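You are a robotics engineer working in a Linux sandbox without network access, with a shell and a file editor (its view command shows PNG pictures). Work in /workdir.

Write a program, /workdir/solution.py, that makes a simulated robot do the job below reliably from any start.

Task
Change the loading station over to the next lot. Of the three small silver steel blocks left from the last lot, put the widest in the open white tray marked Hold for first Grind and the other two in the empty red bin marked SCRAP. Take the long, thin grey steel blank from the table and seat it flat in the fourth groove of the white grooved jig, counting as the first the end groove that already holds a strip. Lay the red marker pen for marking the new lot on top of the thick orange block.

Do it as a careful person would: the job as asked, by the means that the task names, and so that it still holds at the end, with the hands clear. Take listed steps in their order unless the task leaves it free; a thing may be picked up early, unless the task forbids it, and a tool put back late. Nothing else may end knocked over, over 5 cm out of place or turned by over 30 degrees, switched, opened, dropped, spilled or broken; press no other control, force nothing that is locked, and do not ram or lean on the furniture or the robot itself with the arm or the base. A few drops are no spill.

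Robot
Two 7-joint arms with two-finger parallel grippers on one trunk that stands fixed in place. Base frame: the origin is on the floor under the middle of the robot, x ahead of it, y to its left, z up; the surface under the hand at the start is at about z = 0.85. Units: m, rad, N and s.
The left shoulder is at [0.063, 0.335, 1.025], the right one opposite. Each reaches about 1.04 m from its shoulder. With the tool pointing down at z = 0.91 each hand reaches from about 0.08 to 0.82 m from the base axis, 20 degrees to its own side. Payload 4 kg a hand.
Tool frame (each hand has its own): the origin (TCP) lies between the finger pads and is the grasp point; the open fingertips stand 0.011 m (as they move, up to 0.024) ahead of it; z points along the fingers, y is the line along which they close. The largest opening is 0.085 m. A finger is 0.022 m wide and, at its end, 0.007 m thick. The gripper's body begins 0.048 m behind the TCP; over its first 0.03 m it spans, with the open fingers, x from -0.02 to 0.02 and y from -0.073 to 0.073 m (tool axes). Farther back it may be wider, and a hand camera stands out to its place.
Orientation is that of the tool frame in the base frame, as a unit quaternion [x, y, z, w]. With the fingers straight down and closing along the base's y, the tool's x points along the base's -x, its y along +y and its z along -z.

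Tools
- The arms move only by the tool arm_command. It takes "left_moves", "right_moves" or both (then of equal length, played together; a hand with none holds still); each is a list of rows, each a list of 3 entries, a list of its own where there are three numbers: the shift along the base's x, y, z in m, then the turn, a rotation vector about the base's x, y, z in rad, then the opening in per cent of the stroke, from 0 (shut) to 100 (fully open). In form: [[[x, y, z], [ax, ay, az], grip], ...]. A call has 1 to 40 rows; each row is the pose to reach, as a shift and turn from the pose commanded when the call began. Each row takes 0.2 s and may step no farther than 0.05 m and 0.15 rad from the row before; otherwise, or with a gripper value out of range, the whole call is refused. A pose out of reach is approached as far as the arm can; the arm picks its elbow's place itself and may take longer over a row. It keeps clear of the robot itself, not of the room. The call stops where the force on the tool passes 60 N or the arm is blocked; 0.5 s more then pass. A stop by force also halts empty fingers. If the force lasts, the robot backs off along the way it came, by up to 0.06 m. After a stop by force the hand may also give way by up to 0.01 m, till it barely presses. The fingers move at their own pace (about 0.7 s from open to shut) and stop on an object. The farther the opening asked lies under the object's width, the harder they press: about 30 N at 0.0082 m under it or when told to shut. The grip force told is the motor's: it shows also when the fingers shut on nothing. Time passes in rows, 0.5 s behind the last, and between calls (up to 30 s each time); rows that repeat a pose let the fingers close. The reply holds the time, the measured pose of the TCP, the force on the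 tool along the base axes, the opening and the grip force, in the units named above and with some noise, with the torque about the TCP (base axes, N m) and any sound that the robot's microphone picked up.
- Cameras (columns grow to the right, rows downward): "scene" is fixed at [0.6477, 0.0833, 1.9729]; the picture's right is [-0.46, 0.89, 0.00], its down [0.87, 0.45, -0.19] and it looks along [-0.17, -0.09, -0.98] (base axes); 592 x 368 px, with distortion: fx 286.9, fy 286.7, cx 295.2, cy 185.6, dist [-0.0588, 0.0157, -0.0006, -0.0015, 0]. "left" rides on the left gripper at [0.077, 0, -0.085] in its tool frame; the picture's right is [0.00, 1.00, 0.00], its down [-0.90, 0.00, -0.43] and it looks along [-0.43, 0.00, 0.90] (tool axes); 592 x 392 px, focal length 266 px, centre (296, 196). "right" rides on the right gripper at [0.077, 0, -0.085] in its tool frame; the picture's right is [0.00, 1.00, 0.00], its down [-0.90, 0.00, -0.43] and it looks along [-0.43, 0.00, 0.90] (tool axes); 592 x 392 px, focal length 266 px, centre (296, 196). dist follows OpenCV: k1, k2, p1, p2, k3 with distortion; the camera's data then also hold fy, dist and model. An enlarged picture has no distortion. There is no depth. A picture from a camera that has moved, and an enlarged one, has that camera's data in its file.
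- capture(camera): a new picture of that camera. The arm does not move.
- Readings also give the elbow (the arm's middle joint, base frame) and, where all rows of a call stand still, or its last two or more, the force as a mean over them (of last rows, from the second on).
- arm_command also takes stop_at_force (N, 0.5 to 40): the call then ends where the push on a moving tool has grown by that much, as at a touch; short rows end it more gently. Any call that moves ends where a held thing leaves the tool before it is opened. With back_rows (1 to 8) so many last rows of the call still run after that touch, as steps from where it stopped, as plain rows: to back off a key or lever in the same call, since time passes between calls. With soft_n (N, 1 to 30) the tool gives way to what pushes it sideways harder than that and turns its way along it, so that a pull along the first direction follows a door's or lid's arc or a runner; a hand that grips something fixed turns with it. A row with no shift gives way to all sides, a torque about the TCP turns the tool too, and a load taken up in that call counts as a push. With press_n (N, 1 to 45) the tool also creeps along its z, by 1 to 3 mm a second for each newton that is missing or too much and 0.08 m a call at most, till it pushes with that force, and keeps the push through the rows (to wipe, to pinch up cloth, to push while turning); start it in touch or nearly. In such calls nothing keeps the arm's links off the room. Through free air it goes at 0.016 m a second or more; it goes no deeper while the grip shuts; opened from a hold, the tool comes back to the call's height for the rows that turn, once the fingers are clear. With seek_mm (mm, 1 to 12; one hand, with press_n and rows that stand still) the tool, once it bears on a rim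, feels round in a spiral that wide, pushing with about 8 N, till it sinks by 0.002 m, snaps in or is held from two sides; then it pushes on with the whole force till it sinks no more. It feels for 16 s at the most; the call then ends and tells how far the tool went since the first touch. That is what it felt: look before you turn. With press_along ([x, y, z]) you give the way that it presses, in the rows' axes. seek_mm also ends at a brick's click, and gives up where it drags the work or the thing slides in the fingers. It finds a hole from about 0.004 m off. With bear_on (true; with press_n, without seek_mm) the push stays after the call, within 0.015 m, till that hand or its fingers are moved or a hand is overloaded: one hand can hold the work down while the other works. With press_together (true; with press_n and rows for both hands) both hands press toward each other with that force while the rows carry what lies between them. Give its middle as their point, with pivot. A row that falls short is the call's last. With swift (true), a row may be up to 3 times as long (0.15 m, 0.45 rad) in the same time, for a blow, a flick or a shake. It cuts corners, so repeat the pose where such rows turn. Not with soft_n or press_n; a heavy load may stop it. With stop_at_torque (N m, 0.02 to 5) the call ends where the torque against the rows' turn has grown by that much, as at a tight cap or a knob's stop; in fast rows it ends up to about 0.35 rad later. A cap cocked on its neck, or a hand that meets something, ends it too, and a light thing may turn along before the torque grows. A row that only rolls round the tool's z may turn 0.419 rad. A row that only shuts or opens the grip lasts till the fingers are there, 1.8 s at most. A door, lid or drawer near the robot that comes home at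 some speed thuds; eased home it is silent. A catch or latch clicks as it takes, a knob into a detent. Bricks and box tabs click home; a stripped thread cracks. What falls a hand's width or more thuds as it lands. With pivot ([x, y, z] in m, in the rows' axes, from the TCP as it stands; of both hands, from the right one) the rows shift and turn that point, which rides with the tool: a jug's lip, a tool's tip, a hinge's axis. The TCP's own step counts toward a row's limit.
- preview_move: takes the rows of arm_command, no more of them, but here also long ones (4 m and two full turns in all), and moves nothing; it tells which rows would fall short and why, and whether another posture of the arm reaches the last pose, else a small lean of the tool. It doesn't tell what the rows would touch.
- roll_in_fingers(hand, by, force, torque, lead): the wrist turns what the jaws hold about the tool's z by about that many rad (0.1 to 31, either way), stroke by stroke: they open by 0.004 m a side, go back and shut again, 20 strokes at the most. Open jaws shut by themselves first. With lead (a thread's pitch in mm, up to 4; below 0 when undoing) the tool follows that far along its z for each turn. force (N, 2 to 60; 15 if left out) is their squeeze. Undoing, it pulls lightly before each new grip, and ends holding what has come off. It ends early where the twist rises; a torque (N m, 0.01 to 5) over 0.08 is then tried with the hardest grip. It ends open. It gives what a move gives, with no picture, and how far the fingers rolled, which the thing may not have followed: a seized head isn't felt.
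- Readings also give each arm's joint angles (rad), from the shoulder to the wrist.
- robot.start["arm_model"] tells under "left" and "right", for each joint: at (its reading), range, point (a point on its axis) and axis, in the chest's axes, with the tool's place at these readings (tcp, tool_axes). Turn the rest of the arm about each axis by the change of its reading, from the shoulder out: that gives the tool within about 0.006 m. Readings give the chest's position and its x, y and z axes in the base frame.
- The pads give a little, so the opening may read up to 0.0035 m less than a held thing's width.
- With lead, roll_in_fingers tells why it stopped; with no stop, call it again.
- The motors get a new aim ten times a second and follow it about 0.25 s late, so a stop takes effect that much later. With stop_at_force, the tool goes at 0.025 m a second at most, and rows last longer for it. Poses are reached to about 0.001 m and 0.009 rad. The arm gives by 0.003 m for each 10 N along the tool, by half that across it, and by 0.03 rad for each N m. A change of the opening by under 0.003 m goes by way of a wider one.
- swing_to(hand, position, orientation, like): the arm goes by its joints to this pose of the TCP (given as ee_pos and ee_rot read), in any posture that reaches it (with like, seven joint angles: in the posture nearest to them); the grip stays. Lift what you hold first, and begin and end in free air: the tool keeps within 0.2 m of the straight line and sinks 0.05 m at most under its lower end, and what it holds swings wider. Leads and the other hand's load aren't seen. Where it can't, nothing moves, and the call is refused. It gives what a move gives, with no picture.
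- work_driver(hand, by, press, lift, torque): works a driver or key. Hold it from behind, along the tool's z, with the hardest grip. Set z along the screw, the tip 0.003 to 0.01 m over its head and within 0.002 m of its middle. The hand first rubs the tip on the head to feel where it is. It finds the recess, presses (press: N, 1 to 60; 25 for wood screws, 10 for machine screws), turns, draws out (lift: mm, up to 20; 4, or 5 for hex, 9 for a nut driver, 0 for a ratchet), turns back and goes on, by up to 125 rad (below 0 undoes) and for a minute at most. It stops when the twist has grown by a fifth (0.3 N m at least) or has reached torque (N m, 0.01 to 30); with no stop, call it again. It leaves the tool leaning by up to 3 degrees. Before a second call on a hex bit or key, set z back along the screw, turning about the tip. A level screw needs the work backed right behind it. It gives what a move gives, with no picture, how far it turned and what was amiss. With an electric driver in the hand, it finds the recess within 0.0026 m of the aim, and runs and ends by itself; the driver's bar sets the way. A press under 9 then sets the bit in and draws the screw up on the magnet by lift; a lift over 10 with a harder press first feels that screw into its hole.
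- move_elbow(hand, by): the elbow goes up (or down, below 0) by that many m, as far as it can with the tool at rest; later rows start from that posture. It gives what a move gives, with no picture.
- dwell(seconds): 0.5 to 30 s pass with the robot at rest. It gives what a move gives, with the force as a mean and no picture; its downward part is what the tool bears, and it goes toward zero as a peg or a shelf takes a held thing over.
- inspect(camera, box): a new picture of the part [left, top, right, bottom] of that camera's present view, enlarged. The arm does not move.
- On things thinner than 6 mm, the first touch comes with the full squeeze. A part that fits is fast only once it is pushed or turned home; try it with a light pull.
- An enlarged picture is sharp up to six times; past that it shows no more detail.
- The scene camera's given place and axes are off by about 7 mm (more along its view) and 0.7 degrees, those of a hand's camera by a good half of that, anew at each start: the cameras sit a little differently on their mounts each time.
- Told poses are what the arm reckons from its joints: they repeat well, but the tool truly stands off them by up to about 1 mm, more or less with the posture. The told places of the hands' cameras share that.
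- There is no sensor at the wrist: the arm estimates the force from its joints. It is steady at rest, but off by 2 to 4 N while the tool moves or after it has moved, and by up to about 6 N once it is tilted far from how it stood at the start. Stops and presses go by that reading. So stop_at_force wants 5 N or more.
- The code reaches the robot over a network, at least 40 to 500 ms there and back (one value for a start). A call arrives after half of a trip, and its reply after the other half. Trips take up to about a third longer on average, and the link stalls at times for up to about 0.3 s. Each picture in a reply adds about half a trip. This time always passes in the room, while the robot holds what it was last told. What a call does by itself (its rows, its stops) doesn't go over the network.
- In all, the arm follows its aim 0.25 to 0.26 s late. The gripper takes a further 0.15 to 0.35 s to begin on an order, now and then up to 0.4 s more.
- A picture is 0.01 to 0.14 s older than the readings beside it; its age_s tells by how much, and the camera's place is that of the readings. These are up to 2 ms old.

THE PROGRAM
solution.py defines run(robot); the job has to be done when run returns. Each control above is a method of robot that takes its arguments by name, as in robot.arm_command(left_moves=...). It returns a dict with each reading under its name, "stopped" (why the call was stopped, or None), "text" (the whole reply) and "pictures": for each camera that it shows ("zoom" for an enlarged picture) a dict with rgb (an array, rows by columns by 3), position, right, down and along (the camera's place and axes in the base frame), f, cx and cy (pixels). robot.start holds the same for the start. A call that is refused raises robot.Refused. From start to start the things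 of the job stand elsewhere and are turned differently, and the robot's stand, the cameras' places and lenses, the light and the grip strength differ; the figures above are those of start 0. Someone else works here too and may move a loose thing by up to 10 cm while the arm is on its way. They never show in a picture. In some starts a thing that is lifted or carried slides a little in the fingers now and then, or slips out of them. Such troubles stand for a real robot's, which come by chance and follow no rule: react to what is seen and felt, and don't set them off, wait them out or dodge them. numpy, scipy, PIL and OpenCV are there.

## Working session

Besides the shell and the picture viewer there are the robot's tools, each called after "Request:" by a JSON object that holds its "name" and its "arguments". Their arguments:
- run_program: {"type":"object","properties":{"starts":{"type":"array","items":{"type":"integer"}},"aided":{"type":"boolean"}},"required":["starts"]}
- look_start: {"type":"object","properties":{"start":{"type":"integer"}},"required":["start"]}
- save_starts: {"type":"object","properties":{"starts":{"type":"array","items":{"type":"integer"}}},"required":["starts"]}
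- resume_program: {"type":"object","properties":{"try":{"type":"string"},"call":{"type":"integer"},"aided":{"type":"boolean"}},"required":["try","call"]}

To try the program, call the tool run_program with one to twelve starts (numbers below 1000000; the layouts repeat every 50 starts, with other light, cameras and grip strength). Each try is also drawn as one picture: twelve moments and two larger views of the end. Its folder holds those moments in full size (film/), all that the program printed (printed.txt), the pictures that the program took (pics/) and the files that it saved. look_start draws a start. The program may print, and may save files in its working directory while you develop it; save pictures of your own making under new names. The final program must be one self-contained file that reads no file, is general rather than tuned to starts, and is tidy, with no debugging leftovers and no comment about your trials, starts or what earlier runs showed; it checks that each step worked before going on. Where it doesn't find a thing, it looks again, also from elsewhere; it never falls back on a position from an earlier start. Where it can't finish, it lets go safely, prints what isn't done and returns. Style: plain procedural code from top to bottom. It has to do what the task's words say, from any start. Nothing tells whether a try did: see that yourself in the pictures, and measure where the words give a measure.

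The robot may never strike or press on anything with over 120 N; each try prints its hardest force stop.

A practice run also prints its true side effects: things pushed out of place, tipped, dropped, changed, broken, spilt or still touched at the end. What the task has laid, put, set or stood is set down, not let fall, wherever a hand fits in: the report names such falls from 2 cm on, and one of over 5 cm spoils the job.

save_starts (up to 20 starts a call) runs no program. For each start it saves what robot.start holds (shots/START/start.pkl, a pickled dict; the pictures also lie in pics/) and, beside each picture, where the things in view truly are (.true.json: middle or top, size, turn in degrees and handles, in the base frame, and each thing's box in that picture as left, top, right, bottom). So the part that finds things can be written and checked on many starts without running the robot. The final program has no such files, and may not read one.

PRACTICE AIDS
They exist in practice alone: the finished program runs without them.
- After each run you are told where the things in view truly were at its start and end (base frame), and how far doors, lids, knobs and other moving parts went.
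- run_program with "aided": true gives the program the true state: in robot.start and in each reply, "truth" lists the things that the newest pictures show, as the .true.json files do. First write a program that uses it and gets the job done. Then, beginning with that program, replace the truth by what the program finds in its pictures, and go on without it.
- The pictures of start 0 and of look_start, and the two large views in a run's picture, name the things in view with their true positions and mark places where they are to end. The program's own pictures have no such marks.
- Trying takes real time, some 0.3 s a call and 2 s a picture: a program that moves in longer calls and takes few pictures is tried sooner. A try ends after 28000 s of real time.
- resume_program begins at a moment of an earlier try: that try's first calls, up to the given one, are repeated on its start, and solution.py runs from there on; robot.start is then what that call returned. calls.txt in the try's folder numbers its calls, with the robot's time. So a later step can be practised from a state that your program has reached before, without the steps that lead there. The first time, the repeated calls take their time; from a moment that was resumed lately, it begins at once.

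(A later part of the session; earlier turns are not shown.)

```bash
cd /workdir; cat p_fit.py p_arm.py
```

```text
def outline(view, name, pose, base):
    """Points on a thing's edges in its own frame, each with a second point just ahead of it."""
    shape = SHAPES[name]
    if "corners" in shape:
        corners = np.array(shape["corners"])
        pixels = project(view, place(pose, corners) + [0, 0, base])
        hull = corners[cv2.convexHull(np.float32(pixels), clockwise=True, returnPoints=False)[:, 0]]
        edges = [edge for edge in zip(hull, np.roll(hull, -1, axis=0)) if min(edge[0][2], edge[1][2]) >= shape["above"]]
    else:
        edges = np.array(shape["edges"])
    points, ahead = [], []
    for start, end in edges:
        length = np.linalg.norm(end - start)
        count = int(np.clip(length / 0.004, 4, 30))
        points.append(start + (end - start) * (np.arange(count)[:, None] + 0.5) / count + [0, 0, base])
        ahead.append(points[-1] + (end - start) * 0.001 / length)
    return np.vstack(points), np.vstack(ahead)


def trace(view, name, pose, base, reach):
    """Looks for the thing's edges within reach of where the pose puts them."""
    shape = SHAPES[name]
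    image = colours(view["rgb"])[shape["layer"]] if "layer" in shape else view["grey"]
    points, ahead = outline(view, name, pose, base)
    pixels = project(view, place(pose, points))
    along = unit(project(view, place(pose, ahead)) - pixels)
    normal = along[:, ::-1] * [1, -1]
    scale = view["f"] / np.maximum((place(pose, points) - view["position"]) @ view["axes"][:, 2], 0.05)
    span = max(reach * np.median(scale), 1.5)
    offsets = np.arange(-np.ceil(span) - 3, np.ceil(span) + 3.1, 0.25)
    profiles = sample(image, pixels[:, None, None] + normal[:, None, None] * offsets[:, None, None]
                      + along[:, None, None] * np.arange(-3, 4)[:, None]).mean(2)
    slopes = 4 * gaussian_filter1d(profiles, 3, axis=1, order=1)
    slopes = slopes * shape["sign"] if "sign" in shape else abs(slopes)
    peaks = (slopes >= np.roll(slopes, 1, 1)) & (slopes > np.roll(slopes, -1, 1)) & (abs(offsets) <= span)
    best = (slopes * peaks * np.exp(-(offsets / span) ** 2)).argmax(1).clip(1, len(offsets) - 2)
    rows = np.arange(len(best))
    before, peak, after = (slopes[rows, best + k] for k in (-1, 0, 1))
    offset = offsets[best] + 0.125 * (before - after) / np.minimum(before - 2 * peak + after, -1e-9)
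    shown = in_view(view, pixels, 4)
    strong = peak > (0.05 if "layer" in shape else 0.012)
    found = shown & peaks[rows, best] & strong
    return {"points": points[found], "pixels": (pixels + normal * offset[:, None])[found],
            "normal": normal[found], "scale": scale[found], "shown": shown.sum(), "count": len(shown)}


def misfit(view, pose, edges):
    """How far each traced edge point lies from the model's edge."""
    shift = project(view, place(pose, edges["points"])) - edges["pixels"]
    return (shift * edges["normal"]).sum(1) / edges["scale"]


def fit(view, name, pose, base=TABLE, reaches=None):
    """Moves the pose till the model's edges lie on the picture's. Also gives the share that does."""
    for reach in reaches or SHAPES[name]["reach"]:
        edges, start = trace(view, name, pose, base, reach), pose
        if len(edges["points"]) < 8:
            return pose, 0.0
        pose = least_squares(lambda p: np.r_[misfit(view, p, edges), (p - start) * [0.05, 0.05, 0.002]] / reach,
                             start, loss="cauchy", f_scale=0.3, x_scale=[0.001, 0.001, 0.01], max_nfev=20).x
    close = abs(misfit(view, pose, edges)) < np.maximum(reach / 2, 0.6 / edges["scale"])
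    return pose, close.sum() / max(edges["shown"], 0.6 * edges["count"])


def sharpness(view, pose, z, axis, run, offsets):
    """How sharp an edge runs along one of a thing's axes, over the run, at each of the offsets from that axis."""
    pieces = int((run[1] - run[0]) / 0.012) + 1
    along, across = np.meshgrid(np.linspace(*run, 12 * pieces), offsets, indexing="ij")
    points = np.dstack([along, across][::1 - 2 * axis] + [np.full(along.shape, z)])
    grey = sample(view["grey"], project(view, place(pose, points))).reshape(pieces, 12, -1).mean(1)
    slopes = 4 * abs(gaussian_filter1d(grey, 3, order=1) - gaussian_filter1d(grey, 10, order=1))
    return np.exp(np.log(slopes + 0.01).mean(0)) - 0.01


def opposite_edges(view, pose, levels, axis, run, gap, reach):
    """Finds the two edges of a bar that lie a gap apart: gives their merit, middle and strengths, and the noise."""
    step = np.linalg.norm([*pose[:2], levels[0]] - view["position"]) / view["f"] / 4
    half, free = round(gap / 2 / step), int(reach / step) + 1
    offsets = step * np.arange(-half - free - 24, half + free + 25)
    top, foot = (sharpness(view, pose, z, axis, run, offsets) for z in levels)
    camera = local(pose, view["position"])[1 - axis]
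    middles = np.arange(half + 24, len(offsets) - half - 24)
    strengths = [maximum_filter1d(np.hypot(top, foot * (side * camera > gap / 2 + 0.02) * 0.7), 3)[middles + side * half]
                 for side in (-1, 1)]
    noise = np.quantile(top, 0.25) + 0.0005
    merit = gaussian_filter1d(np.log(strengths[0] + noise) + np.log(strengths[1] + noise), 1)
    best = merit.argmax()
    return merit[best], offsets[middles[best]], sorted(strength[best] for strength in strengths), noise


def fit_bar(view, names, pose, base, reach=0.008):
    """Fits the likeliest of some steel bars of one length near the pose. Gives (score, name, pose)."""
    length, _, height = SHAPES[names[0]]["size"]
    levels, end = (base + height, base), length / 2
    for turns in np.outer([0.002, 0.0005], np.arange(-4, 5)) / length:
        (_, shift, sides, noise), name, yaw = max(
            ((opposite_edges(view, pose + [0, 0, turn], levels, 0, (0.003 - end, end - 0.003),
                             SHAPES[name]["size"][1], reach), name, pose[2] + turn)
             for turn in turns for name in names), key=lambda option: option[0][0])
        pose = np.r_[place([*pose[:2], yaw], [0, shift, 0])[:2], yaw]
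        half = SHAPES[name]["size"][1] / 2
        _, shift, ends, _ = opposite_edges(view, pose, levels, 1, (0.001 - half, half - 0.001), length, reach)
        pose, reach = np.r_[place(pose, [shift, 0, 0])[:2], yaw], 0.003
    offsets = np.arange(-0.02, 0.02, np.linalg.norm([*pose[:2], base] - view["position"]) / view["f"] / 4)
    beyond = [sharpness(view, pose, levels[0], 0, run, offsets) for run in (
        (end + 0.008, end + 0.016), (-end - 0.016, -end - 0.008))]
    runs_on = max(min(edge[abs(offsets - y) < 0.0015].max() for y in (-half, half)) for edge in beyond)
    doubt = 3 * noise + 0.03 * sides[1]
    middle = place(pose, np.linspace([0.003 - end, 0, levels[0]], [end - 0.003, 0, levels[0]], 30))
    grey = colour_along(view, "plain", middle).mean()
    return grey * np.sqrt(sides[0] / (sides[0] + doubt + runs_on) * ends[0] / (ends[0] + doubt)), name, pose


def fit_leaning(view, pose):
    """Follows a blank up from its lower end. Gives a score, its pose and its slope."""
    length, width, height = SHAPES["blank"]["size"]
    foot = place(pose, [-length / 2, 0, TABLE])
    camera = view["position"] - foot

    def follow(slope, turn):
        yaw = pose[2] + turn + np.arctan(local(pose, view["position"])[1] / camera[2] * np.tan(slope))
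        axes = Rotation.from_euler("ZY", [yaw, -slope]).as_matrix()
        level = {**view, "position": camera @ axes, "axes": axes.T @ view["axes"]}
        return *opposite_edges(level, np.zeros(3), (height, 0), 0, (0.003, length - 0.012), width, 0.003), level, yaw

    slope, turn = 0.3, 0.0
    for rise, swing in ((0.1, 0.008), (0.04, 0.003), (0.02, 0.001)):
        turn = max(turn + swing * np.arange(-8, 9), key=lambda turn: follow(slope, turn)[0])
        slope = max(slope + rise * np.arange(-4, 5), key=lambda slope: follow(slope, turn)[0])
    _, shift, sides, noise, level, yaw = follow(slope, turn)
    grey = colour_along(level, "plain", np.linspace([0.003, shift, height], [length - 0.012, shift, height], 30)).mean()
    pose = np.r_[place([*foot[:2], yaw], [length / 2, shift, 0])[:2], yaw]
    return grey * sides[0] / (sides[0] + 3 * noise + 0.03 * sides[1]), pose, slope


def across_channel(view, jig):
    """The pose of a blank that bridges the jig's red cross channel, or None."""
    (length, width, height), step = SHAPES["blank"]["size"], 0.00025
    along, across = np.meshgrid(np.linspace(-0.007, 0.007, 8), np.arange(-0.16, 0.055, step))
    levels, bridges = [GROOVE_FLOOR + height] * 2, []
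    for slope in np.arange(-0.8, 0.81, 0.02):
        pixels = project(view, place(jig, np.dstack([along, across + slope * along, 0 * along + levels[0]])))
        red, green, _ = np.moveaxis(sample(view["rgb"], pixels), -1, 0)
        rise = gaussian_filter1d(((red - green) / (red + 5)).mean(1), 2, order=1) * in_view(view, pixels, 1).all(1)
        half = round(width / 2 * np.hypot(1, slope) / step)
        merit = np.sqrt(np.maximum(-rise[:-2 * half], 0) * np.maximum(rise[2 * half:], 0))
        bridges.append((merit.max(), across[merit.argmax() + half, 0], np.arctan(slope)))
    merit, y, turn = max(bridges)
    if merit < 0.015:
        return None
    pose = max((np.r_[place(jig, [0, y, 0])[:2], jig[2] + turn + more] for more in np.arange(-0.08, 0.081, 0.004)),
               key=lambda pose: opposite_edges(view, pose, levels, 0, (-0.06, 0.06), width, 0.0003)[0])
    shift = opposite_edges(view, pose, levels, 1, (0.002 - width / 2, width / 2 - 0.002), length, 0.03)[1]
    return np.r_[place(pose, [shift, 0, 0])[:2], pose[2]]


def detect(view, names, centre, half, base=TABLE, count=8):
    """The best matches for things of one kind near the centre, as (score, name, pose)."""
    matches = []
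    for score, name, pose in search(view, names, centre, half, base, count):
        if name in STEEL:
            sharp, name, pose = fit_bar(view, names, pose, base)
            matches.append((sharp * np.sqrt(score), name, pose))
            continue
        for flip in (0, np.pi) if name == "bin" else (0,):
            fitted, share = fit(view, name, pose + [0, 0, flip], base)
            matches.append((np.sqrt(share * score), name, fitted))
    return best_apart(matches, SHAPES[names[0]]["apart"], count)


def calibrate(views, poses):
    """Fits the camera's true place on its mount, and the jig's pose, to views of the jig.

    Also gives the share of the jig's edges that then lie where they should."""
    def errors(values):
        misses = np.concatenate([misfit(mounted(view, values[:6]), values[6:], edges)
                                 for view, edges in zip(views, traced)]) / (0.3 * reach)
        return np.r_[np.sign(misses) * np.sqrt(np.log1p(misses ** 2)), 4 * values[:6] / MOUNT_ERROR]

    values = np.r_[np.zeros(6), poses[0]]
    for reach in (0.012, 0.008, 0.004, 0.002, 0.001):
        traced = [trace(view, "jig", pose, TABLE, reach) for view, pose in zip(views, poses)]
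        values = least_squares(errors, values, x_scale=0.001, max_nfev=30).x
        views, poses = [mounted(view, values[:6]) for view in views], [values[6:]] * len(views)
    return values[:6], values[6:], min(fit(view, "jig", values[6:], reaches=[0.001])[1] for view in views)


# ---------------------------------------------------------------- the arms
# A stance is (x, y, z, yaw, tilt toward x, tilt toward y) of the point between the fingertips.
# At yaw 0 the fingers close along y and the camera is on the robot's side.

SIDE = {"right": -1, "left": 1}
TIP = 0.024             # from the TCP to the ends of the fingers
WRIST = 0.334           # from the wrist to the ends of the fingers
REACH = 0.723           # from the shoulder to the wrist
STROKE = 0.085
OVER_THINGS = TABLE + 0.145
FLIP = Rotation.from_euler("y", np.pi)


def heading(angle):
    return np.array([np.cos(angle), np.sin(angle)])


def hand_turn(stances):
    """The turn of the hand's frame: x away from the camera, z up the fingers."""
    stances = np.asarray(stances)
    return (Rotation.from_rotvec(stances[..., [5, 4, 4]] * [1, -1, 0])
            * Rotation.from_rotvec(stances[..., 3:4] * [0, 0, 1]))


def shoulder(hand):
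    return np.array([0.063, SIDE[hand] * 0.335, 1.025])


def outward(hand, point):
    return unit(point[:2] - shoulder(hand)[:2])


def wrist_of(hand, stance):
    """The wrist's place from the shoulder, and the yaw at which the last joint is in the middle of its range."""
    wrist = stance[:3] + hand_turn(stance).apply([0, 0, WRIST]) - shoulder(hand)
    return wrist, np.arctan2(wrist[1], wrist[0]) + SIDE[hand] * np.pi


def note_reply(cell, reply):
    """Keeps the latest readings, with each hand's stance and the gap between its fingers."""
    cell["reply"] = reply
    for hand in SIDE:
        turn = Rotation.from_quat(reply[hand + "_ee_rot"])
        down = turn.apply([0, 0, 1])
        stance = np.r_[reply[hand + "_ee_pos"] + TIP * down, 0, down[:2] / np.sinc(np.arccos(-down[2].clip(-1)) / np.pi)]
        stance[3] = wrapped((hand_turn(stance).inv() * turn * FLIP).as_rotvec()[2],
                            wrist_of(hand, stance)[1] - SIDE[hand] * reply[hand + "_joint angles"][6])
        cell[hand].update(stance=stance, gap=reply[hand + "_finger_gap"])


def grip_order(cell, hand):
    return float(np.clip(100 * cell[hand]["opening"] / STROKE, 0, 100))


def play(cell, hand, stances, **options):
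    """One call of the arm, with a row for each stance. Tells why it stopped, if it did."""
    start = cell["reply"][hand + "_ee_pos"]
    back = Rotation.from_quat(cell["reply"][hand + "_ee_rot"]).inv()
    rows = [[(stance[:3] + hand_turn(stance).apply([0, 0, TIP]) - start).tolist(),
             (hand_turn(stance) * FLIP * back).as_rotvec().tolist(), grip_order(cell, hand)] for stance in stances]
    note_reply(cell, cell["robot"].arm_command(**{hand + "_moves": rows}, **options))
    check_hold(cell, hand)
    return cell["reply"]["stopped"]


def check_hold(cell, hand):
    load = cell[hand]["load"]
    if load and cell[hand]["gap"] < load["least gap"]:
        cell[hand]["load"] = None
        cell["last seen"] = cell[hand]["stance"][:2]
        raise RuntimeError("it slipped out of the fingers")


def set_fingers(cell, hand, opening):
    cell[hand]["opening"] = opening
    rows = [[[0, 0, 0], [0, 0, 0], grip_order(cell, hand)]] * 2
    note_reply(cell, cell["robot"].arm_command(**{hand + "_moves": rows}))


def path_through(corners, step):
    """Stances along straight lines from just after the first corner to the last."""
    path = []
    for start, change in zip(corners, np.diff(corners, axis=0)):
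        count = int(max(np.linalg.norm(change[:3]) / step, np.linalg.norm(change[3:]) / 0.125) + 0.98)
        path += [start + change * (k + 1) / count for k in range(count)]
    return path or corners[-1:]


def at_height(stance, z):
    return np.r_[stance[:2], z, stance[3:]]


def move(cell, hand, *stances, step=0.04):
    """Moves through free air in straight lines, and checks that the hand arrives."""
    path = path_through([cell[hand]["stance"], *stances], step)
    for first in range(0, len(path), 40):
        stopped = play(cell, hand, path[first:first + 40])
        miss = abs(cell[hand]["stance"] - path[:first + 40][-1])
        if stopped or miss[:3].max() > 0.006 or miss[3:].max() > 0.05:
            if not stopped:
                cell[hand]["short of"].append(stances[-1])
            raise RuntimeError(f"the {hand} hand did not get through: {stopped or 'out of reach'}")


def lower(cell, hand, stance, step):
    """Feels its way down to the stance. Tells whether it touched something on the way."""
    path = path_through([cell[hand]["stance"], stance], step)
    return any(play(cell, hand, path[first:first + 40], stop_at_force=6) for first in range(0, len(path), 40))


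# ---------------------------------------------------------------- room for the hands

# What is fixed round the jig's first place, in its frame: x from and to, y from and to, height.
FURNITURE = [(0.16, 0.8, -0.33, -0.195, 0.19), (0.21, 0.8, 0.11, 0.285, 0.19), (0.21, 0.8, 0.59, 0.76, 0.19),
             (0.28, 0.8, -0.09, 0.0, 0.15), (0.08, 0.26, -0.9, -0.285, 0.09), (-0.21, 0.08, -0.7, -0.25, 0.015)]


def box_of(pose, x, y, half_length, half_width, height):
    return np.r_[place(pose, [x, y, 0])[:2], pose[2]], half_length, half_width, TABLE + height


def solids(name, pose):
    """A thing as boxes: (pose, half length, half width, top)."""
    length, width, height = SHAPES[name]["size"]
    if name == "jig":
        return [box_of(pose, 0, -0.0195, 0.099, 0.1525, height)]
    if name in ("bin", "tray"):
        return [wall for side in (-1, 1) for wall in (
            box_of(pose, 0, side * (width / 2 - 0.003), length / 2, 0.003, height),
            box_of(pose, side * (length / 2 - 0.003), 0, 0.003, width / 2, height))]
    return [box_of(pose, 0, 0, length / 2, width / 2, height)]


def boxes(cell, leave_out=()):
    """All that is known to stand on the table."""
    fixed = [box_of(cell["station"], (x0 + x1) / 2, (y0 + y1) / 2, (x1 - x0) / 2, (y1 - y0) / 2, height)
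             for x0, x1, y0, y1, height in FURNITURE]
    return fixed + [box for name, pose in cell["things"].items() if name not in leave_out
                    for box in solids(name, pose)]


def hand_points(gap, load=None):
    """Points on the outside of a gripper and its load, in the hand's frame."""
    finger, knuckle = gap / 2 + 0.0075, 0.062 + 0.13 * gap
    slices = [(-0.011, 0.011, finger, 0), (-0.011, 0.011, finger, 0.034), (-0.02, 0.02, finger + 0.018, 0.044),
              (-0.02, 0.02, (finger + 0.018 + knuckle) / 2, 0.062), (-0.02, 0.02, knuckle, 0.085),
              (-0.095, -0.066, 0.016, 0.108), (-0.038, 0.038, 0.04, 0.125), (-0.07, 0.04, 0.046, 0.168)]
    points = []
    for x0, x1, y, z in slices:
        for along in np.linspace(0, 1, int(max(x1 - x0, 2 * y) / 0.008) + 2):
            points += [(x0 + along * (x1 - x0), side, z) for side in (-y, y)]
            points += [(end, y * (2 * along - 1), z) for end in (x0, x1)]
    return np.vstack([points, load_points(load)]) if load else np.array(points)


def load_points(load, grow=0.0, height=0.0):
    """Points along the sides of a load, in the hand's frame."""
    along = np.linspace(-0.5, 0.5, 15) * (load["extent"] + 2 * grow) + load["pose"][0]
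    return Rotation.from_euler("y", load["lean"]).apply(
        [(x, side * (load["span"] / 2 + grow), height - load["hang"]) for x in along for side in (-1, 1)])


def clearance(stances, points, obstacles):
    """For each stance, the least distance from the gripper's points to the boxes."""
    stances = np.array(stances)
    points = points @ hand_turn(stances).as_matrix().transpose(0, 2, 1) + stances[:, None, :3]
    least = np.full(len(stances), 1.0)
    for pose, length, width, top in obstacles:
        outside = np.dstack([abs(local(pose, points)) - [length, width], points[..., 2] - top])
        distance = np.linalg.norm(np.maximum(outside, 0), axis=2) + np.minimum(outside.max(2), 0)
        least = np.minimum(least, distance.min(1))
    return least


def within_reach(hand, stance):
    """The stance with its yaw in the wrist's range, or None if the arm cannot take it and rise from it."""
    wrist, middle = wrist_of(hand, stance)
    lifted = wrist + [0, 0, max(OVER_THINGS - stance[2], 0)]
    yaw = wrapped(stance[3], middle)
    if np.linalg.norm(wrist) > 0.26 and np.linalg.norm(lifted) < REACH - 0.003 and abs(yaw - middle) < np.radians(166):
        return np.r_[stance[:3], yaw, stance[4:]]
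    return None


def best_stance(cell, hand, options, points, least, leave_out=()):
    """Of (stance, cost) options, a cheap one in reach that leaves much room; None if none leaves the least."""
    options = [(within_reach(hand, stance), cost) for stance, cost in options]
    options = [(stance, cost) for stance, cost in options if stance is not None]
    if not options:
        return None
    stances, costs = np.array([stance for stance, _ in options]), np.array([cost for _, cost in options], float)
    room = clearance(stances, points, boxes(cell, leave_out))
    costs += 0.0005 * abs(stances[:, 3] - cell[hand]["stance"][3]) - np.minimum(room, 0.02) + (room < least)
    for failed in cell[hand]["short of"]:
        costs += 0.1 * (abs(stances - failed) < [0.05, 0.05, 0.2, 0.2, 0.1, 0.1]).all(1)
    return stances[costs.argmin()] if room[costs.argmin()] >= least else None


def raised(hand, stance, z):
    """The stance taken up to the height, and drawn in toward the shoulder as far as the arm then needs."""
    stance = at_height(stance, max(stance[2], z))
    wrist, _ = wrist_of(hand, stance)
    excess = np.linalg.norm(wrist[:2]) - np.sqrt(REACH ** 2 - wrist[2] ** 2)
    return stance - np.r_[max(excess, 0) * unit(wrist[:2]), 0, 0, 0, 0]


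def travel(cell, hand, stance):
    """Goes up, round the shoulder at the lowest height that clears everything, and down to the stance."""
    start, obstacles, centre = cell[hand]["stance"], boxes(cell), shoulder(hand)[:2]
    points = hand_points(max(cell[hand]["gap"], cell[hand]["opening"]), cell[hand]["load"])
    radius, middle, routes = np.linalg.norm([start[:2], stance[:2]] - centre, axis=1).mean(), (start + stance) / 2, []
    for z in np.arange(TABLE + 0.035, TABLE + 0.25, 0.01):
        for distance in (radius, min(radius, 0.45)) if z > OVER_THINGS else (radius,):
            middle[:2] = centre + distance * outward(hand, middle)
            corners = [raised(hand, corner, height) for corner, height in (
                (start, min(z, OVER_THINGS)), (start, z), (middle, z), (stance, z), (stance, min(z, OVER_THINGS)))]
            room = clearance(corners + path_through(corners, 0.015), points, obstacles).min()
            routes.append((round(min(room, 0.018), 3), corners))
        if max(room for room, _ in routes) >= 0.018:
            break
    move(cell, hand, *max(routes, key=lambda route: route[0])[1], stance)


def straighten(cell, hand, most):
    """Where the elbow has wandered farther round than the most, swings the arm back upright, high in free air."""
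    if abs(cell["reply"][hand + "_joint angles"][2]) > most:
        away = outward(hand, cell[hand]["stance"])
        bearing = np.arctan2(away[1], away[0])
        travel(cell, hand, np.r_[shoulder(hand)[:2] + 0.38 * away, TABLE + 0.25, bearing + SIDE[hand] * np.pi, 0, 0])
        reply, upright = cell["reply"], [float(-SIDE[hand] * bearing), 0.2, 0, 1.4, 0, 1.55, 0]
        note_reply(cell, cell["robot"].swing_to(hand=hand, position=reply[hand + "_ee_pos"],
                                                orientation=reply[hand + "_ee_rot"], like=upright))
        check_hold(cell, hand)


def park(cell, hand):
    """Takes the hand out to its own side."""
    side = SIDE[hand]
    straighten(cell, hand, 1.2)
    stance = np.array([0.38, side * 0.65, 1.06, side * np.clip(side * cell[hand]["stance"][3], 1.5, 5), 0, 0])
    if abs(cell[hand]["stance"] - stance)[:3].max() > 0.02:
        travel(cell, hand, stance)


def use(cell, hand):
    """Makes way for this hand, and gets it ready."""
    park(cell, "left" if hand == "right" else "right")
    if not cell[hand]["load"]:
        straighten(cell, hand, 2.0)
```

```bash
cd /workdir; cat p_find.py d_spy.py d_drop.py; tail -5 solution.py
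```

```text
# ---------------------------------------------------------------- finding the things

# From where the table is searched, in the frame of the jig's first place.
LOOKOUTS = [(-0.12, -0.1), (-0.12, 0.14), (-0.12, 0.36), (0.06, 0.36), (0.06, 0.1), (0.08, -0.1), (0.22, 0.44)]
TABLE_EDGE = -0.24

# Where the search for the large things begins, in the same frame.
NEIGHBOURS = [("bin", 0.17, -0.07, np.pi / 2), ("orange block", 0.02, 0.18, 0), ("tray", 0.28, 0.42, np.pi / 2)]

# What a small thing can lie on, and how high that is.
SURFACES = {"table": TABLE, "jig": TABLE + 0.056, "orange block": TABLE + 0.05,
            "tray": TABLE + 0.0035, "bin": TABLE + 0.0035}


def own_parts(cell, hand):
    """The corners of the fingers and of the load, which the hand's camera sees."""
    stance, half, load = cell[hand]["stance"], cell[hand]["gap"] / 2, cell[hand]["load"]
    tips = 1.8 * (2 * half) ** 2
    parts = [[(0.013, half - 0.002, half + 0.012, tips - 0.002), (0.015, half - 0.002, half + 0.02, tips + 0.04)],
             [(0.021, half, half + 0.03, tips + 0.034), (0.021, 0, 0.08, 0.09)]]
    bodies = [[(x, side * y, z) for width, inner, outer, z in part for x in (-width, width) for y in (inner, outer)]
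              for part in parts for side in (-1, 1)]
    if load:
        bodies.append(load_points(load, 0.003, SHAPES[load["name"]]["level"]))
    return [stance[:3] + hand_turn(stance).apply(body) for body in bodies]


def box_corners(box):
    pose, length, width, top = box
    return place(pose, [(x, y, z) for x in (-length, length) for y in (-width, width) for z in (TABLE, top)])


def table_cover(cell):
    """The corners of the large things, whose edges must not be taken for a small thing's."""
    fixed = [box_corners(box) for box in boxes(cell, leave_out=cell["things"])]
    return fixed + [np.vstack([box_corners(box) for box in solids(name, pose)])
                    for name, pose in cell["things"].items() if name in LARGE]


def look(cell, hand, box=None):
    if box is None:
        picture = cell["robot"].capture(camera=hand)["pictures"][hand]
    else:
        picture = cell["robot"].inspect(camera=hand, box=box)["pictures"]["zoom"]
    return masked(make_view(picture, cell[hand]["mount"]), own_parts(cell, hand))


def holder(cell):
    """The hand that holds something, if one does."""
    return next((hand for hand in SIDE if cell[hand]["load"]), None)


def hands_for(*points):
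    """Both hands, first the one that has less far to reach."""
    return sorted(SIDE, key=lambda hand: max(np.linalg.norm(point[:2] - shoulder(hand)[:2]) for point in points))


def go_over(cell, hands, point, height, yaws, ahead=0.0):
    """Takes the first of the hands that can to where its camera looks at the point, and tells which."""
    for hand in [holder(cell)] if holder(cell) else hands:
        away = outward(hand, point)
        options = [(np.r_[point[:2] + ahead * heading(yaw + turn) - (height + more) * np.sin(tilt) * away,
                          point[2] + (height + more) * np.cos(tilt), yaw + turn, tilt * away],
                    0.03 * abs(tilt) + 0.04 * abs(turn) + 0.3 * more)
                   for yaw in yaws for turn in (0, -0.25, 0.25, -0.5, 0.5)
                   for tilt in (0, 0.15, -0.15, 0.3, -0.3, 0.45) for more in (0, 0.05)]
        opening = cell[hand]["opening"] if cell[hand]["load"] else STROKE
        stance = best_stance(cell, hand, options, hand_points(opening, cell[hand]["load"]), 0.012)
        if stance is not None:
            use(cell, hand)
            cell[hand]["opening"] = opening
            travel(cell, hand, stance)
            return hand
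    return None


def lies_within(cell, surface, point, margin=0.0):
    if surface == "table":
        return local(cell["station"], point)[0] > TABLE_EDGE
    if surface == "jig":
        pose, *half, _ = solids("jig", cell["things"]["jig"])[0]
    else:
        pose, half = cell["things"][surface], np.divide(SHAPES[surface]["size"][:2], 2)
    return (abs(local(pose, point)) + margin < half).all()


def kind_of(names):
    """The shapes that a picture is matched to: a block is told from the others by fitting all three."""
    return BLOCKS if names[0] in BLOCKS else names[:1]


def leaning_blanks(cell, view, centre, half):
    """Matches for a blank with one end on the table and the other on a known thing; a pose ends with the slope."""
    matches, along = [], np.arange(0.02, 0.175, 0.002)
    for score, name, pose in search(masked(view, table_cover(cell)), ["leaning blank"], centre, half):
        sharp, pose, slope = fit_leaning(view, pose)
        line = place(pose, np.c_[along - SHAPES[name]["size"][0] / 2, 0 * along, 0 * along])
        prop = max(np.arctan((abs(local(box, line)) - 0.003 < size).all(1) * (top - TABLE) / along).max()
                   for box, *size, top in boxes(cell, STEEL))
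        if 0 < prop < 0.72 and abs(slope - prop) < 0.2:
            matches.append((0.8 * sharp * score, name, np.r_[pose, (slope + prop) / 2]))
    return matches


def seen_near(cell, view, names, centre, half, surface):
    """The things of the names' kind that a view shows on a surface, the surest first, as (score, name, pose).

    Small things that are surely there are noted as being in the hands' way."""
    if names[0] == "jig":
        # What has fallen on the jig can spoil the search, but hardly the fit of its many edges.
        pose, share = fit(view, "jig", cell["things"]["jig"])
        return best_apart([(share, "jig", pose)] + detect(view, names, centre, half), 0.02, 8)
    if names[0] in LARGE:
        return detect(view, names, centre, half)
    if surface != "table" and not lies_within(cell, surface, centre, -max(half)):
        return []
    cover = table_cover(cell) if surface == "table" else []
    matches = detect(masked(view, cover), kind_of(names), centre, half, SURFACES[surface])
    matches = [match for match in matches if lies_within(cell, surface, match[2])]
    if surface == "table" and "blank" in names and not any(score > SHAPES["blank"]["sure"] for score, _, _ in matches):
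        matches = best_apart(matches + leaning_blanks(cell, view, centre, half), 0, 8)
    for score, name, pose in matches[::-1]:
        if surface == "table" and name != "leaning blank" and score > SHAPES[name]["sure"]:
            cell["things"][name] = pose
    return matches


def look_closely(cell, hands, names, match, surface, other_side=False):
    """Looks at a match from just above, and follows it till it is squarely in view. Gives it anew, or None."""
    _, name, pose = match
    shape, side = SHAPES[name], cell["view yaw"] + np.pi
    for _ in range(3):
        yaw = wrapped(pose[2] + shape["view turn"], side, np.pi)
        hand = go_over(cell, hands, np.r_[pose[:2], SURFACES[surface] + shape["size"][2]], shape["view height"],
                       [yaw] if other_side else [yaw, yaw + np.pi], 0.03 * (name in LARGE))
        if hand is None:
            return None
        cell["view yaw"] = cell[hand]["stance"][3]
        matches = seen_near(cell, look(cell, hand, shape["zoom"]), names, pose, (0.13, 0.13), surface)
        matches = [match for match in matches if match[1] in names and match[0] > shape["least"]]
        if not matches:
            return None
        match = max(matches, key=lambda match: match[0] - 3 * min(np.linalg.norm(match[2][:2] - pose[:2]), 0.04))
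        if alike(match[2], pose, 0.025, 0.3):
            return match
        pose = match[2]
    return None


def confirm(cell, hands, names, match, surface):
    """Makes sure of a match from close by, and from the other side too where it is faint."""
    match = look_closely(cell, hands, names, match, surface)
    if match is None or match[0] > SHAPES[match[1]]["sure"]:
        return match
    second = look_closely(cell, hands, names, match, surface, other_side=True)
    if second is None or second[0] > SHAPES[match[1]]["sure"]:
        return second
    x, y, turn = abs(relative(match[2], second[2]))
    same = y < 0.004 and turn < 0.1 and x < 0.1 * SHAPES[match[1]]["size"][0]
    return max(match, second, key=lambda match: match[0]) if same else None


def near_any(pose, places, distance):
    return sum(np.linalg.norm(pose[:2] - other[:2]) < distance for other in places)


def jig_views(cell):
    """Three views that between them show the jig's top and what may stick out over it, each with the jig's pose."""
    jig, views = cell["things"]["jig"], []
    for x, y, turn in ((0, 0.02, np.pi), (0, -0.04, 0), (-0.07, 0.04, 0)):
        if not go_over(cell, ["right"], place(jig, [x, y, SURFACES["jig"]]), 0.13, [jig[2] + turn]):
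            break
        view = look(cell, "right")
        views.append((view, fit(view, "jig", jig)[0]))
    return views


def steel_on_jig(cell, names):
    """Matches for steel things on the jig, where it looks different from how it did before the job began."""
    matches = []
    for now, bare in zip(jig_views(cell), cell["bare jig"]):
        change = difference(*now, *bare, SURFACES["jig"])
        for base in (SURFACES["jig"], GROOVE_FLOOR):
            for score, name, pose in detect(change, kind_of(names), now[1], (0.11, 0.18), base):
                top = [(x, y, 1) for x in np.linspace(-0.45, 0.45, 20) for y in (-0.3, 0, 0.3)]
                pixels = project(change, place(pose, np.multiply(top, SHAPES[name]["size"]) + [0, 0, base]))
                matches.append((score * ramp(abs(sample(change["grey"], pixels)).mean(), 0.02, 0.08), name, pose))
    return best_apart([match for match in matches if match[1] in names and lies_within(cell, "jig", match[2])], 0.012, 8)


def find(cell, names, near, surfaces=("table",), not_at=(), goal=()):
    """Searches for one of the named things, from where it should be outward. Gives name, pose and surface."""
    spots = [near[:2]] + sorted((place(cell["station"], [x, y, 0])[:2] for x, y in LOOKOUTS),
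                                key=lambda spot: np.linalg.norm(spot - near[:2]))
    for yaw in (0, np.pi):
        if names[0] in STEEL and "jig" in surfaces:
            surfaces = [surface for surface in surfaces if surface != "jig"]
            for score, name, pose in steel_on_jig(cell, names):
                if score > SHAPES[name]["least"] and not near_any(pose, not_at, 0.015):
                    return name, pose, "jig"
        tried = list(not_at)
        for spot in spots:
            hand = go_over(cell, hands_for(spot), np.r_[spot, TABLE], 0.18, [yaw])
            if hand is None:
                continue
            view = look(cell, hand)
            if "marker" not in names:
                seen_near(cell, view, ["marker"], spot, (0.2, 0.25), "table")
            sights = [(match, surface) for surface in surfaces
                      for match in seen_near(cell, view, names, spot, (0.2, 0.25), surface)
                      if match[0] > 0.8 * SHAPES[match[1]]["least"] and not near_any(match[2], tried, 0.015)]
            sights.sort(key=lambda sight: -sight[0][0] * (1 if sight[0][1] in names else 0.4))
            for match, surface in sights[:3]:
                tried.append(match[2])
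                match = confirm(cell, hands_for(match[2], *goal), names, match, surface)
                if match and not near_any(match[2], not_at, 0.015):
                    return match[1], match[2], surface
        surfaces = SURFACES if names[0] not in LARGE else surfaces
    raise LookupError(f"found no {'block' if names[0] in BLOCKS else names[0]}")


def locate(cell, name, guess):
    """Brings the pose of one of the large things up to date."""
    match = confirm(cell, hands_for(guess), [name], (0, name, guess), "table")
    pose = match[2] if match else find(cell, [name], guess)[1]
    cell["things"][name] = np.r_[pose[:2], wrapped(pose[2], guess[2], np.radians(SHAPES[name]["period"]))]


def still_there(cell, view, name):
    """Whether the view shows one of the large things where it is thought to stand."""
    pose = cell["things"][name]
    return any(score > 0.35 and alike(found, pose, 0.008, 0.05)
               for score, _, found in seen_near(cell, view, [name], pose, (0.13, 0.13), "table")[:1])


def calibrate_hand(cell, hand):
    """Shows the jig to a hand's camera from two sides, and so finds how it sits on its mount."""
    views, poses = [], []
    for turn, shift in ((0, -0.04), (np.pi, 0.02)):
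        point = place(cell["things"]["jig"], [0, shift, SURFACES["jig"]])
        if not go_over(cell, [hand], point, 0.12, [wrapped(cell["things"]["jig"][2], 0, np.pi) + turn]):
            return False
        views.append(look(cell, hand))
        matches = search(views[-1], ["jig"], point, (0.15, 0.15), count=3)
        fits = [calibrate(views[-1:], [pose]) for _, _, pose in matches]
        if not fits:
            return False
        poses.append(max(fits, key=lambda fit: fit[2])[1])
    mount, jig, share = calibrate(views, poses)
    if share < 0.7:
        return False
    cell[hand]["mount"], cell["things"]["jig"] = mount, jig
    return True


def wide_views(cell):
    """Views of the table from high up: first from where the hands are, then from other places."""
    for hand in SIDE:
        yield look(cell, hand)
    for x, y in ((0.36, -0.15), (0.45, -0.3), (0.3, 0.05), (0.45, 0.05)):
        move(cell, "left", np.array([0.38, 0.65, 1.1, 1.5, 0, 0]))
        move(cell, "right", np.array([x, y, 1.1, -0.6, 0, 0]))
        yield look(cell, "right")


def face_screws(cell):
    """Turns the orange block's frame so that its screws lie on the side of -y."""
    pose, view = cell["things"]["orange block"], look(cell, min(SIDE, key=lambda hand: abs(cell[hand]["stance"][1])))
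    heads = [place(pose, [(x + dx, y + dy, SURFACES["orange block"] + 0.002) for x in (-0.06, 0.06)
                          for dx in (-0.003, 0, 0.003) for dy in (-0.003, 0, 0.003)]) for y in (-0.01, 0.01)]
    pose[2] += np.pi * np.argmin([colour_along(view, "warm", points).mean() for points in heads])


def survey(cell):
    """Finds the jig, calibrates the hands' cameras on it, and finds the large things round it."""
    for view in wide_views(cell):
        matches = search(view, ["jig"], (0.45, -0.1), (0.25, 0.4), count=3)
        fits = [calibrate([view], [pose]) for _, _, pose in matches]
        _, jig, share = max(fits, key=lambda fit: fit[2], default=(None, None, 0))
        if share > 0.5:
            cell["station"] = cell["things"]["jig"] = jig
            if all(calibrate_hand(cell, hand) or calibrate_hand(cell, hand) for hand in ("left", "right")):
                break
    else:
        raise LookupError("found no jig")
    cell["station"], cell["bare jig"] = cell["things"]["jig"], jig_views(cell)
    for name, x, y, turn in NEIGHBOURS:
        locate(cell, name, np.r_[place(cell["station"], [x, y, 0])[:2], cell["station"][2] + turn])
        if name == "orange block":
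            face_screws(cell)


import pickle, sys, time
NAME={'steel blank':'blank','marker pen':'marker','stop block':'orange block','scrap bin':'bin','parts tray':'tray','fourth jig groove':'jig'}
LOG=[]; OUT=open('say.txt','w'); J={}; TRUE={}
def say(*a): print(*a,file=OUT,flush=True)
def truths(truth):
    T={}
    for t in truth or []:
        if t['name']=='fourth jig groove': J['jig']=np.array(t['top'][:2])
    for t in truth or []:
        n=NAME.get(t['name'])
        if t['name']=='gauge block': n='block %d'%({49:5,54:10,64:20}.get(int(round(sum(t['size'])*1000)),0))
        if n=='tray' and 'jig' in J and np.linalg.norm(np.array(t['centre'][:2])-J['jig']-[0.27,0.42])>0.16: continue
        if n: T[n]=np.r_[t.get('centre',t.get('top'))[:2],np.radians(t['yaw']+(90 if n in('bin','jig','orange block') else 0)),t.get('foot_top_z',[0,0]),t.get('tilt',0)]
    return T
def err(n,p):
    if n not in TRUE: return ''
    d=local(TRUE[n],p)*1000
    return f'err {d[0]:.1f},{d[1]:.1f}mm {np.degrees(wrapped(p[2]-TRUE[n][2],0,np.pi)):.1f}deg'
class Spy:
    def __init__(s,r): s.r=r; s.start=r.start; s.Refused=r.Refused; s.n=0
    def tell(s,r,h,what):
        s.n+=1
        extra=[l[:70] for l in r['text'].split('\n') if not l.startswith(('left','right','chest','clock','truth'))]
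        say(f"#{s.n} {r['clock']} {h[0]} {what}",r[h+'_ee_pos'],'F',r[h+'_contact_force'],'gap',r[h+'_finger_gap'],r[h+'_gripper_force'],'j',np.round(r[h+'_joint angles'],1).tolist(),extra or '')
        return r
    def arm_command(s,**k):
        h='left' if 'left_moves' in k else 'right'
        return s.tell(s.r.arm_command(**k),h,f"{sys._getframe(3).f_code.co_name}/{sys._getframe(4).f_code.co_name}/{sys._getframe(5).f_code.co_name} {len(k[h+'_moves'])}r g{k[h+'_moves'][-1][2]:.0f}")
    def swing_to(s,**k): return s.tell(s.r.swing_to(**k),k['hand'],'SWING')
    def dwell(s,**k): s.n+=1; return s.r.dwell(**k)
    def shot(s,r,cam,key):
        s.n+=1; f=sys._getframe(3); f=f.f_back if f.f_code.co_name=="jig_views" else f; cell=J['cell']
        name=f.f_code.co_name+':'+str(f.f_locals.get('names',f.f_locals.get('target','')))
        T=truths(r.get('truth'))
        for n,p in T.items():
            if n in TRUE and np.linalg.norm(p[:2]-TRUE[n][:2])>0.004 and p[3]<0.8505 and TRUE[n][3]<0.8505: say('   MOVED',n,TRUE[n][:3].round(3),p[:3].round(3))
        TRUE.update(T)
        LOG.append(dict(name=name,cam=cam,pic=r['pictures'][key],true={n:p.copy() for n,p in TRUE.items()},shown=list(T),things={n:p.copy() for n,p in cell['things'].items()},station=cell.get('station'),
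            hand={k:(v.copy() if hasattr(v,'copy') else v) for k,v in cell[cam].items()} if cam in cell else None))
        say(f'#{s.n} PIC {len(LOG)-1} {cam} {name}')
        return r
    def capture(s,**k): return s.shot(s.r.capture(**k),k['camera'],k['camera'])
    def inspect(s,**k): return s.shot(s.r.inspect(**k),k['camera'],'zoom')
_run,_note,_seen,_back,_refit,_cal=run,note_reply,seen_near,back_off,refit_jig,calibrate_hand
def note_reply(cell,reply): J['cell']=cell; _note(cell,reply)
def seen_near(cell,view,names,centre,half,surface):
    t=time.process_time(); m=_seen(cell,view,names,centre,half,surface)
    say(f'   seen {names} on {surface} {time.process_time()-t:.1f}s:',' | '.join(f'{s:.2f} {n} {p.round(3).tolist()} {err(n,p)}' for s,n,p in m[:3]))
    return m
def back_off(cell): say('   TROUBLE',repr(sys.exc_info()[1])); _back(cell)
def refit_jig(cell,view,*a): 
    r=_refit(cell,view,*a); say('   jig',err('jig',cell['things']['jig'])); return r
def calibrate_hand(cell,hand):
    r=_cal(cell,hand); say('   CAL',hand,r,(cell[hand]['mount']*1000).round(1),err('jig',cell['things']['jig'])); return r
def telling(f):
    def g(*a,**k):
        r=f(*a,**k); say('   RESULT' if r or f.__name__=='put_aside' else '   TROUBLE RESULT',f.__name__,r); return r
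    return g
STEPS=[(*s[:-1],telling(s[-1])) for s in STEPS]
put_aside=telling(put_aside); still_there=telling(still_there)
_mb=measure_blank
def measure_blank(view,stance,load):
    r=_mb(view,stance,load)
    say('   HELD',(r*[1000,1000,57.3]).round(2),'plan',(load['pose']*1000).round(1),'true',(relative(stance[[0,1,3]],TRUE['blank'])*[1000,1000,57.3]).round(2) if 'blank' in TRUE else '')
    return r
_play=play
def play(cell,hand,stances,**o):
    try: return _play(cell,hand,stances,**o)
    finally:
        d=cell[hand]['stance']-stances[-1]
        if 0: say('      miss',(np.r_[local([0,0,stances[-1][3]],d),d[2:]]*1000).round(1))
def run(robot):
    TRUE.update(truths(robot.start.get('truth')))
    LOG.extend(dict(name='start',cam=c,pic=p,true=dict(TRUE),shown=list(TRUE),things={},hand=None) for c,p in robot.start['pictures'].items())
    try: _run(Spy(robot))
    finally: pickle.dump(LOG,open('log.pkl','wb'))

# practice only: opens the fingers somewhere on the way, to exercise the recovery
DROPS={'block 20':2,'block 10':2,'block 5':2,'blank':3,'marker':2}
RNG=[None]
_ac=Spy.arm_command
def arm_command(s,**k):
    h='left' if 'left_moves' in k else 'right'; rows=k[h+'_moves']; cell=J['cell']; load=cell[h]['load']
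    if RNG[0] is None: RNG[0]=np.random.default_rng(int(abs(s.start['left_ee_pos'][0])*1e4+s.start['pictures']['left']['rgb'].sum()))
    callers=[sys._getframe(i).f_code.co_name for i in (3,4,5)]
    if load and callers==['move','travel','bring'] and DROPS.get(load['name'],0)>0:
        DROPS[load['name']]-=1
        n=int(RNG[0].integers(max(len(rows)//5,1),len(rows)+1)); g=rows[0][2]
        cut=[r if i<n-1 else [r[0],r[1],min(100*(cell[h]['gap']+0.012)/STROKE,100)] for i,r in enumerate((rows+rows[-1:]*3)[:n+2])][:40]
        r=s.tell(s.r.arm_command(**{h+'_moves':cut}),h,f"INJECT DROP {load['name']} row {n}/{len(rows)}")
        return s.tell(s.r.arm_command(**{h+'_moves':[[[0,0,0],[0,0,0],g]]*2}),h,'reclose')
    return s.tell(s.r.arm_command(**k),h,f"{'/'.join(callers)} {len(rows)}r g{rows[-1][2]:.0f}")
Spy.arm_command=arm_command
_ds=do_step
def do_step(cell,names,*a):
    r=_ds(cell,names,*a); say('   STEP',names,'TROUBLE '+r if r else 'done'); return r
_take=take
def take(cell,hands,name,pose,surface):
    t=TRUE.get(name.replace('leaning ',''))
    say('   TAKE',name,surface,pose.round(3),'true',None if t is None else t.round(3)); return _take(cell,hands,name,pose,surface)
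_take=take
def take(cell,hands,name,pose,surface):
    t=TRUE.get(name.replace('leaning ',''))
    say('   TAKE',name,surface,pose.round(3),'true',None if t is None else t.round(3)); return _take(cell,hands,name,pose,surface)
DROPS.update({'block 20':1,'block 10':1,'block 5':1,'blank':2,'marker':2})
```

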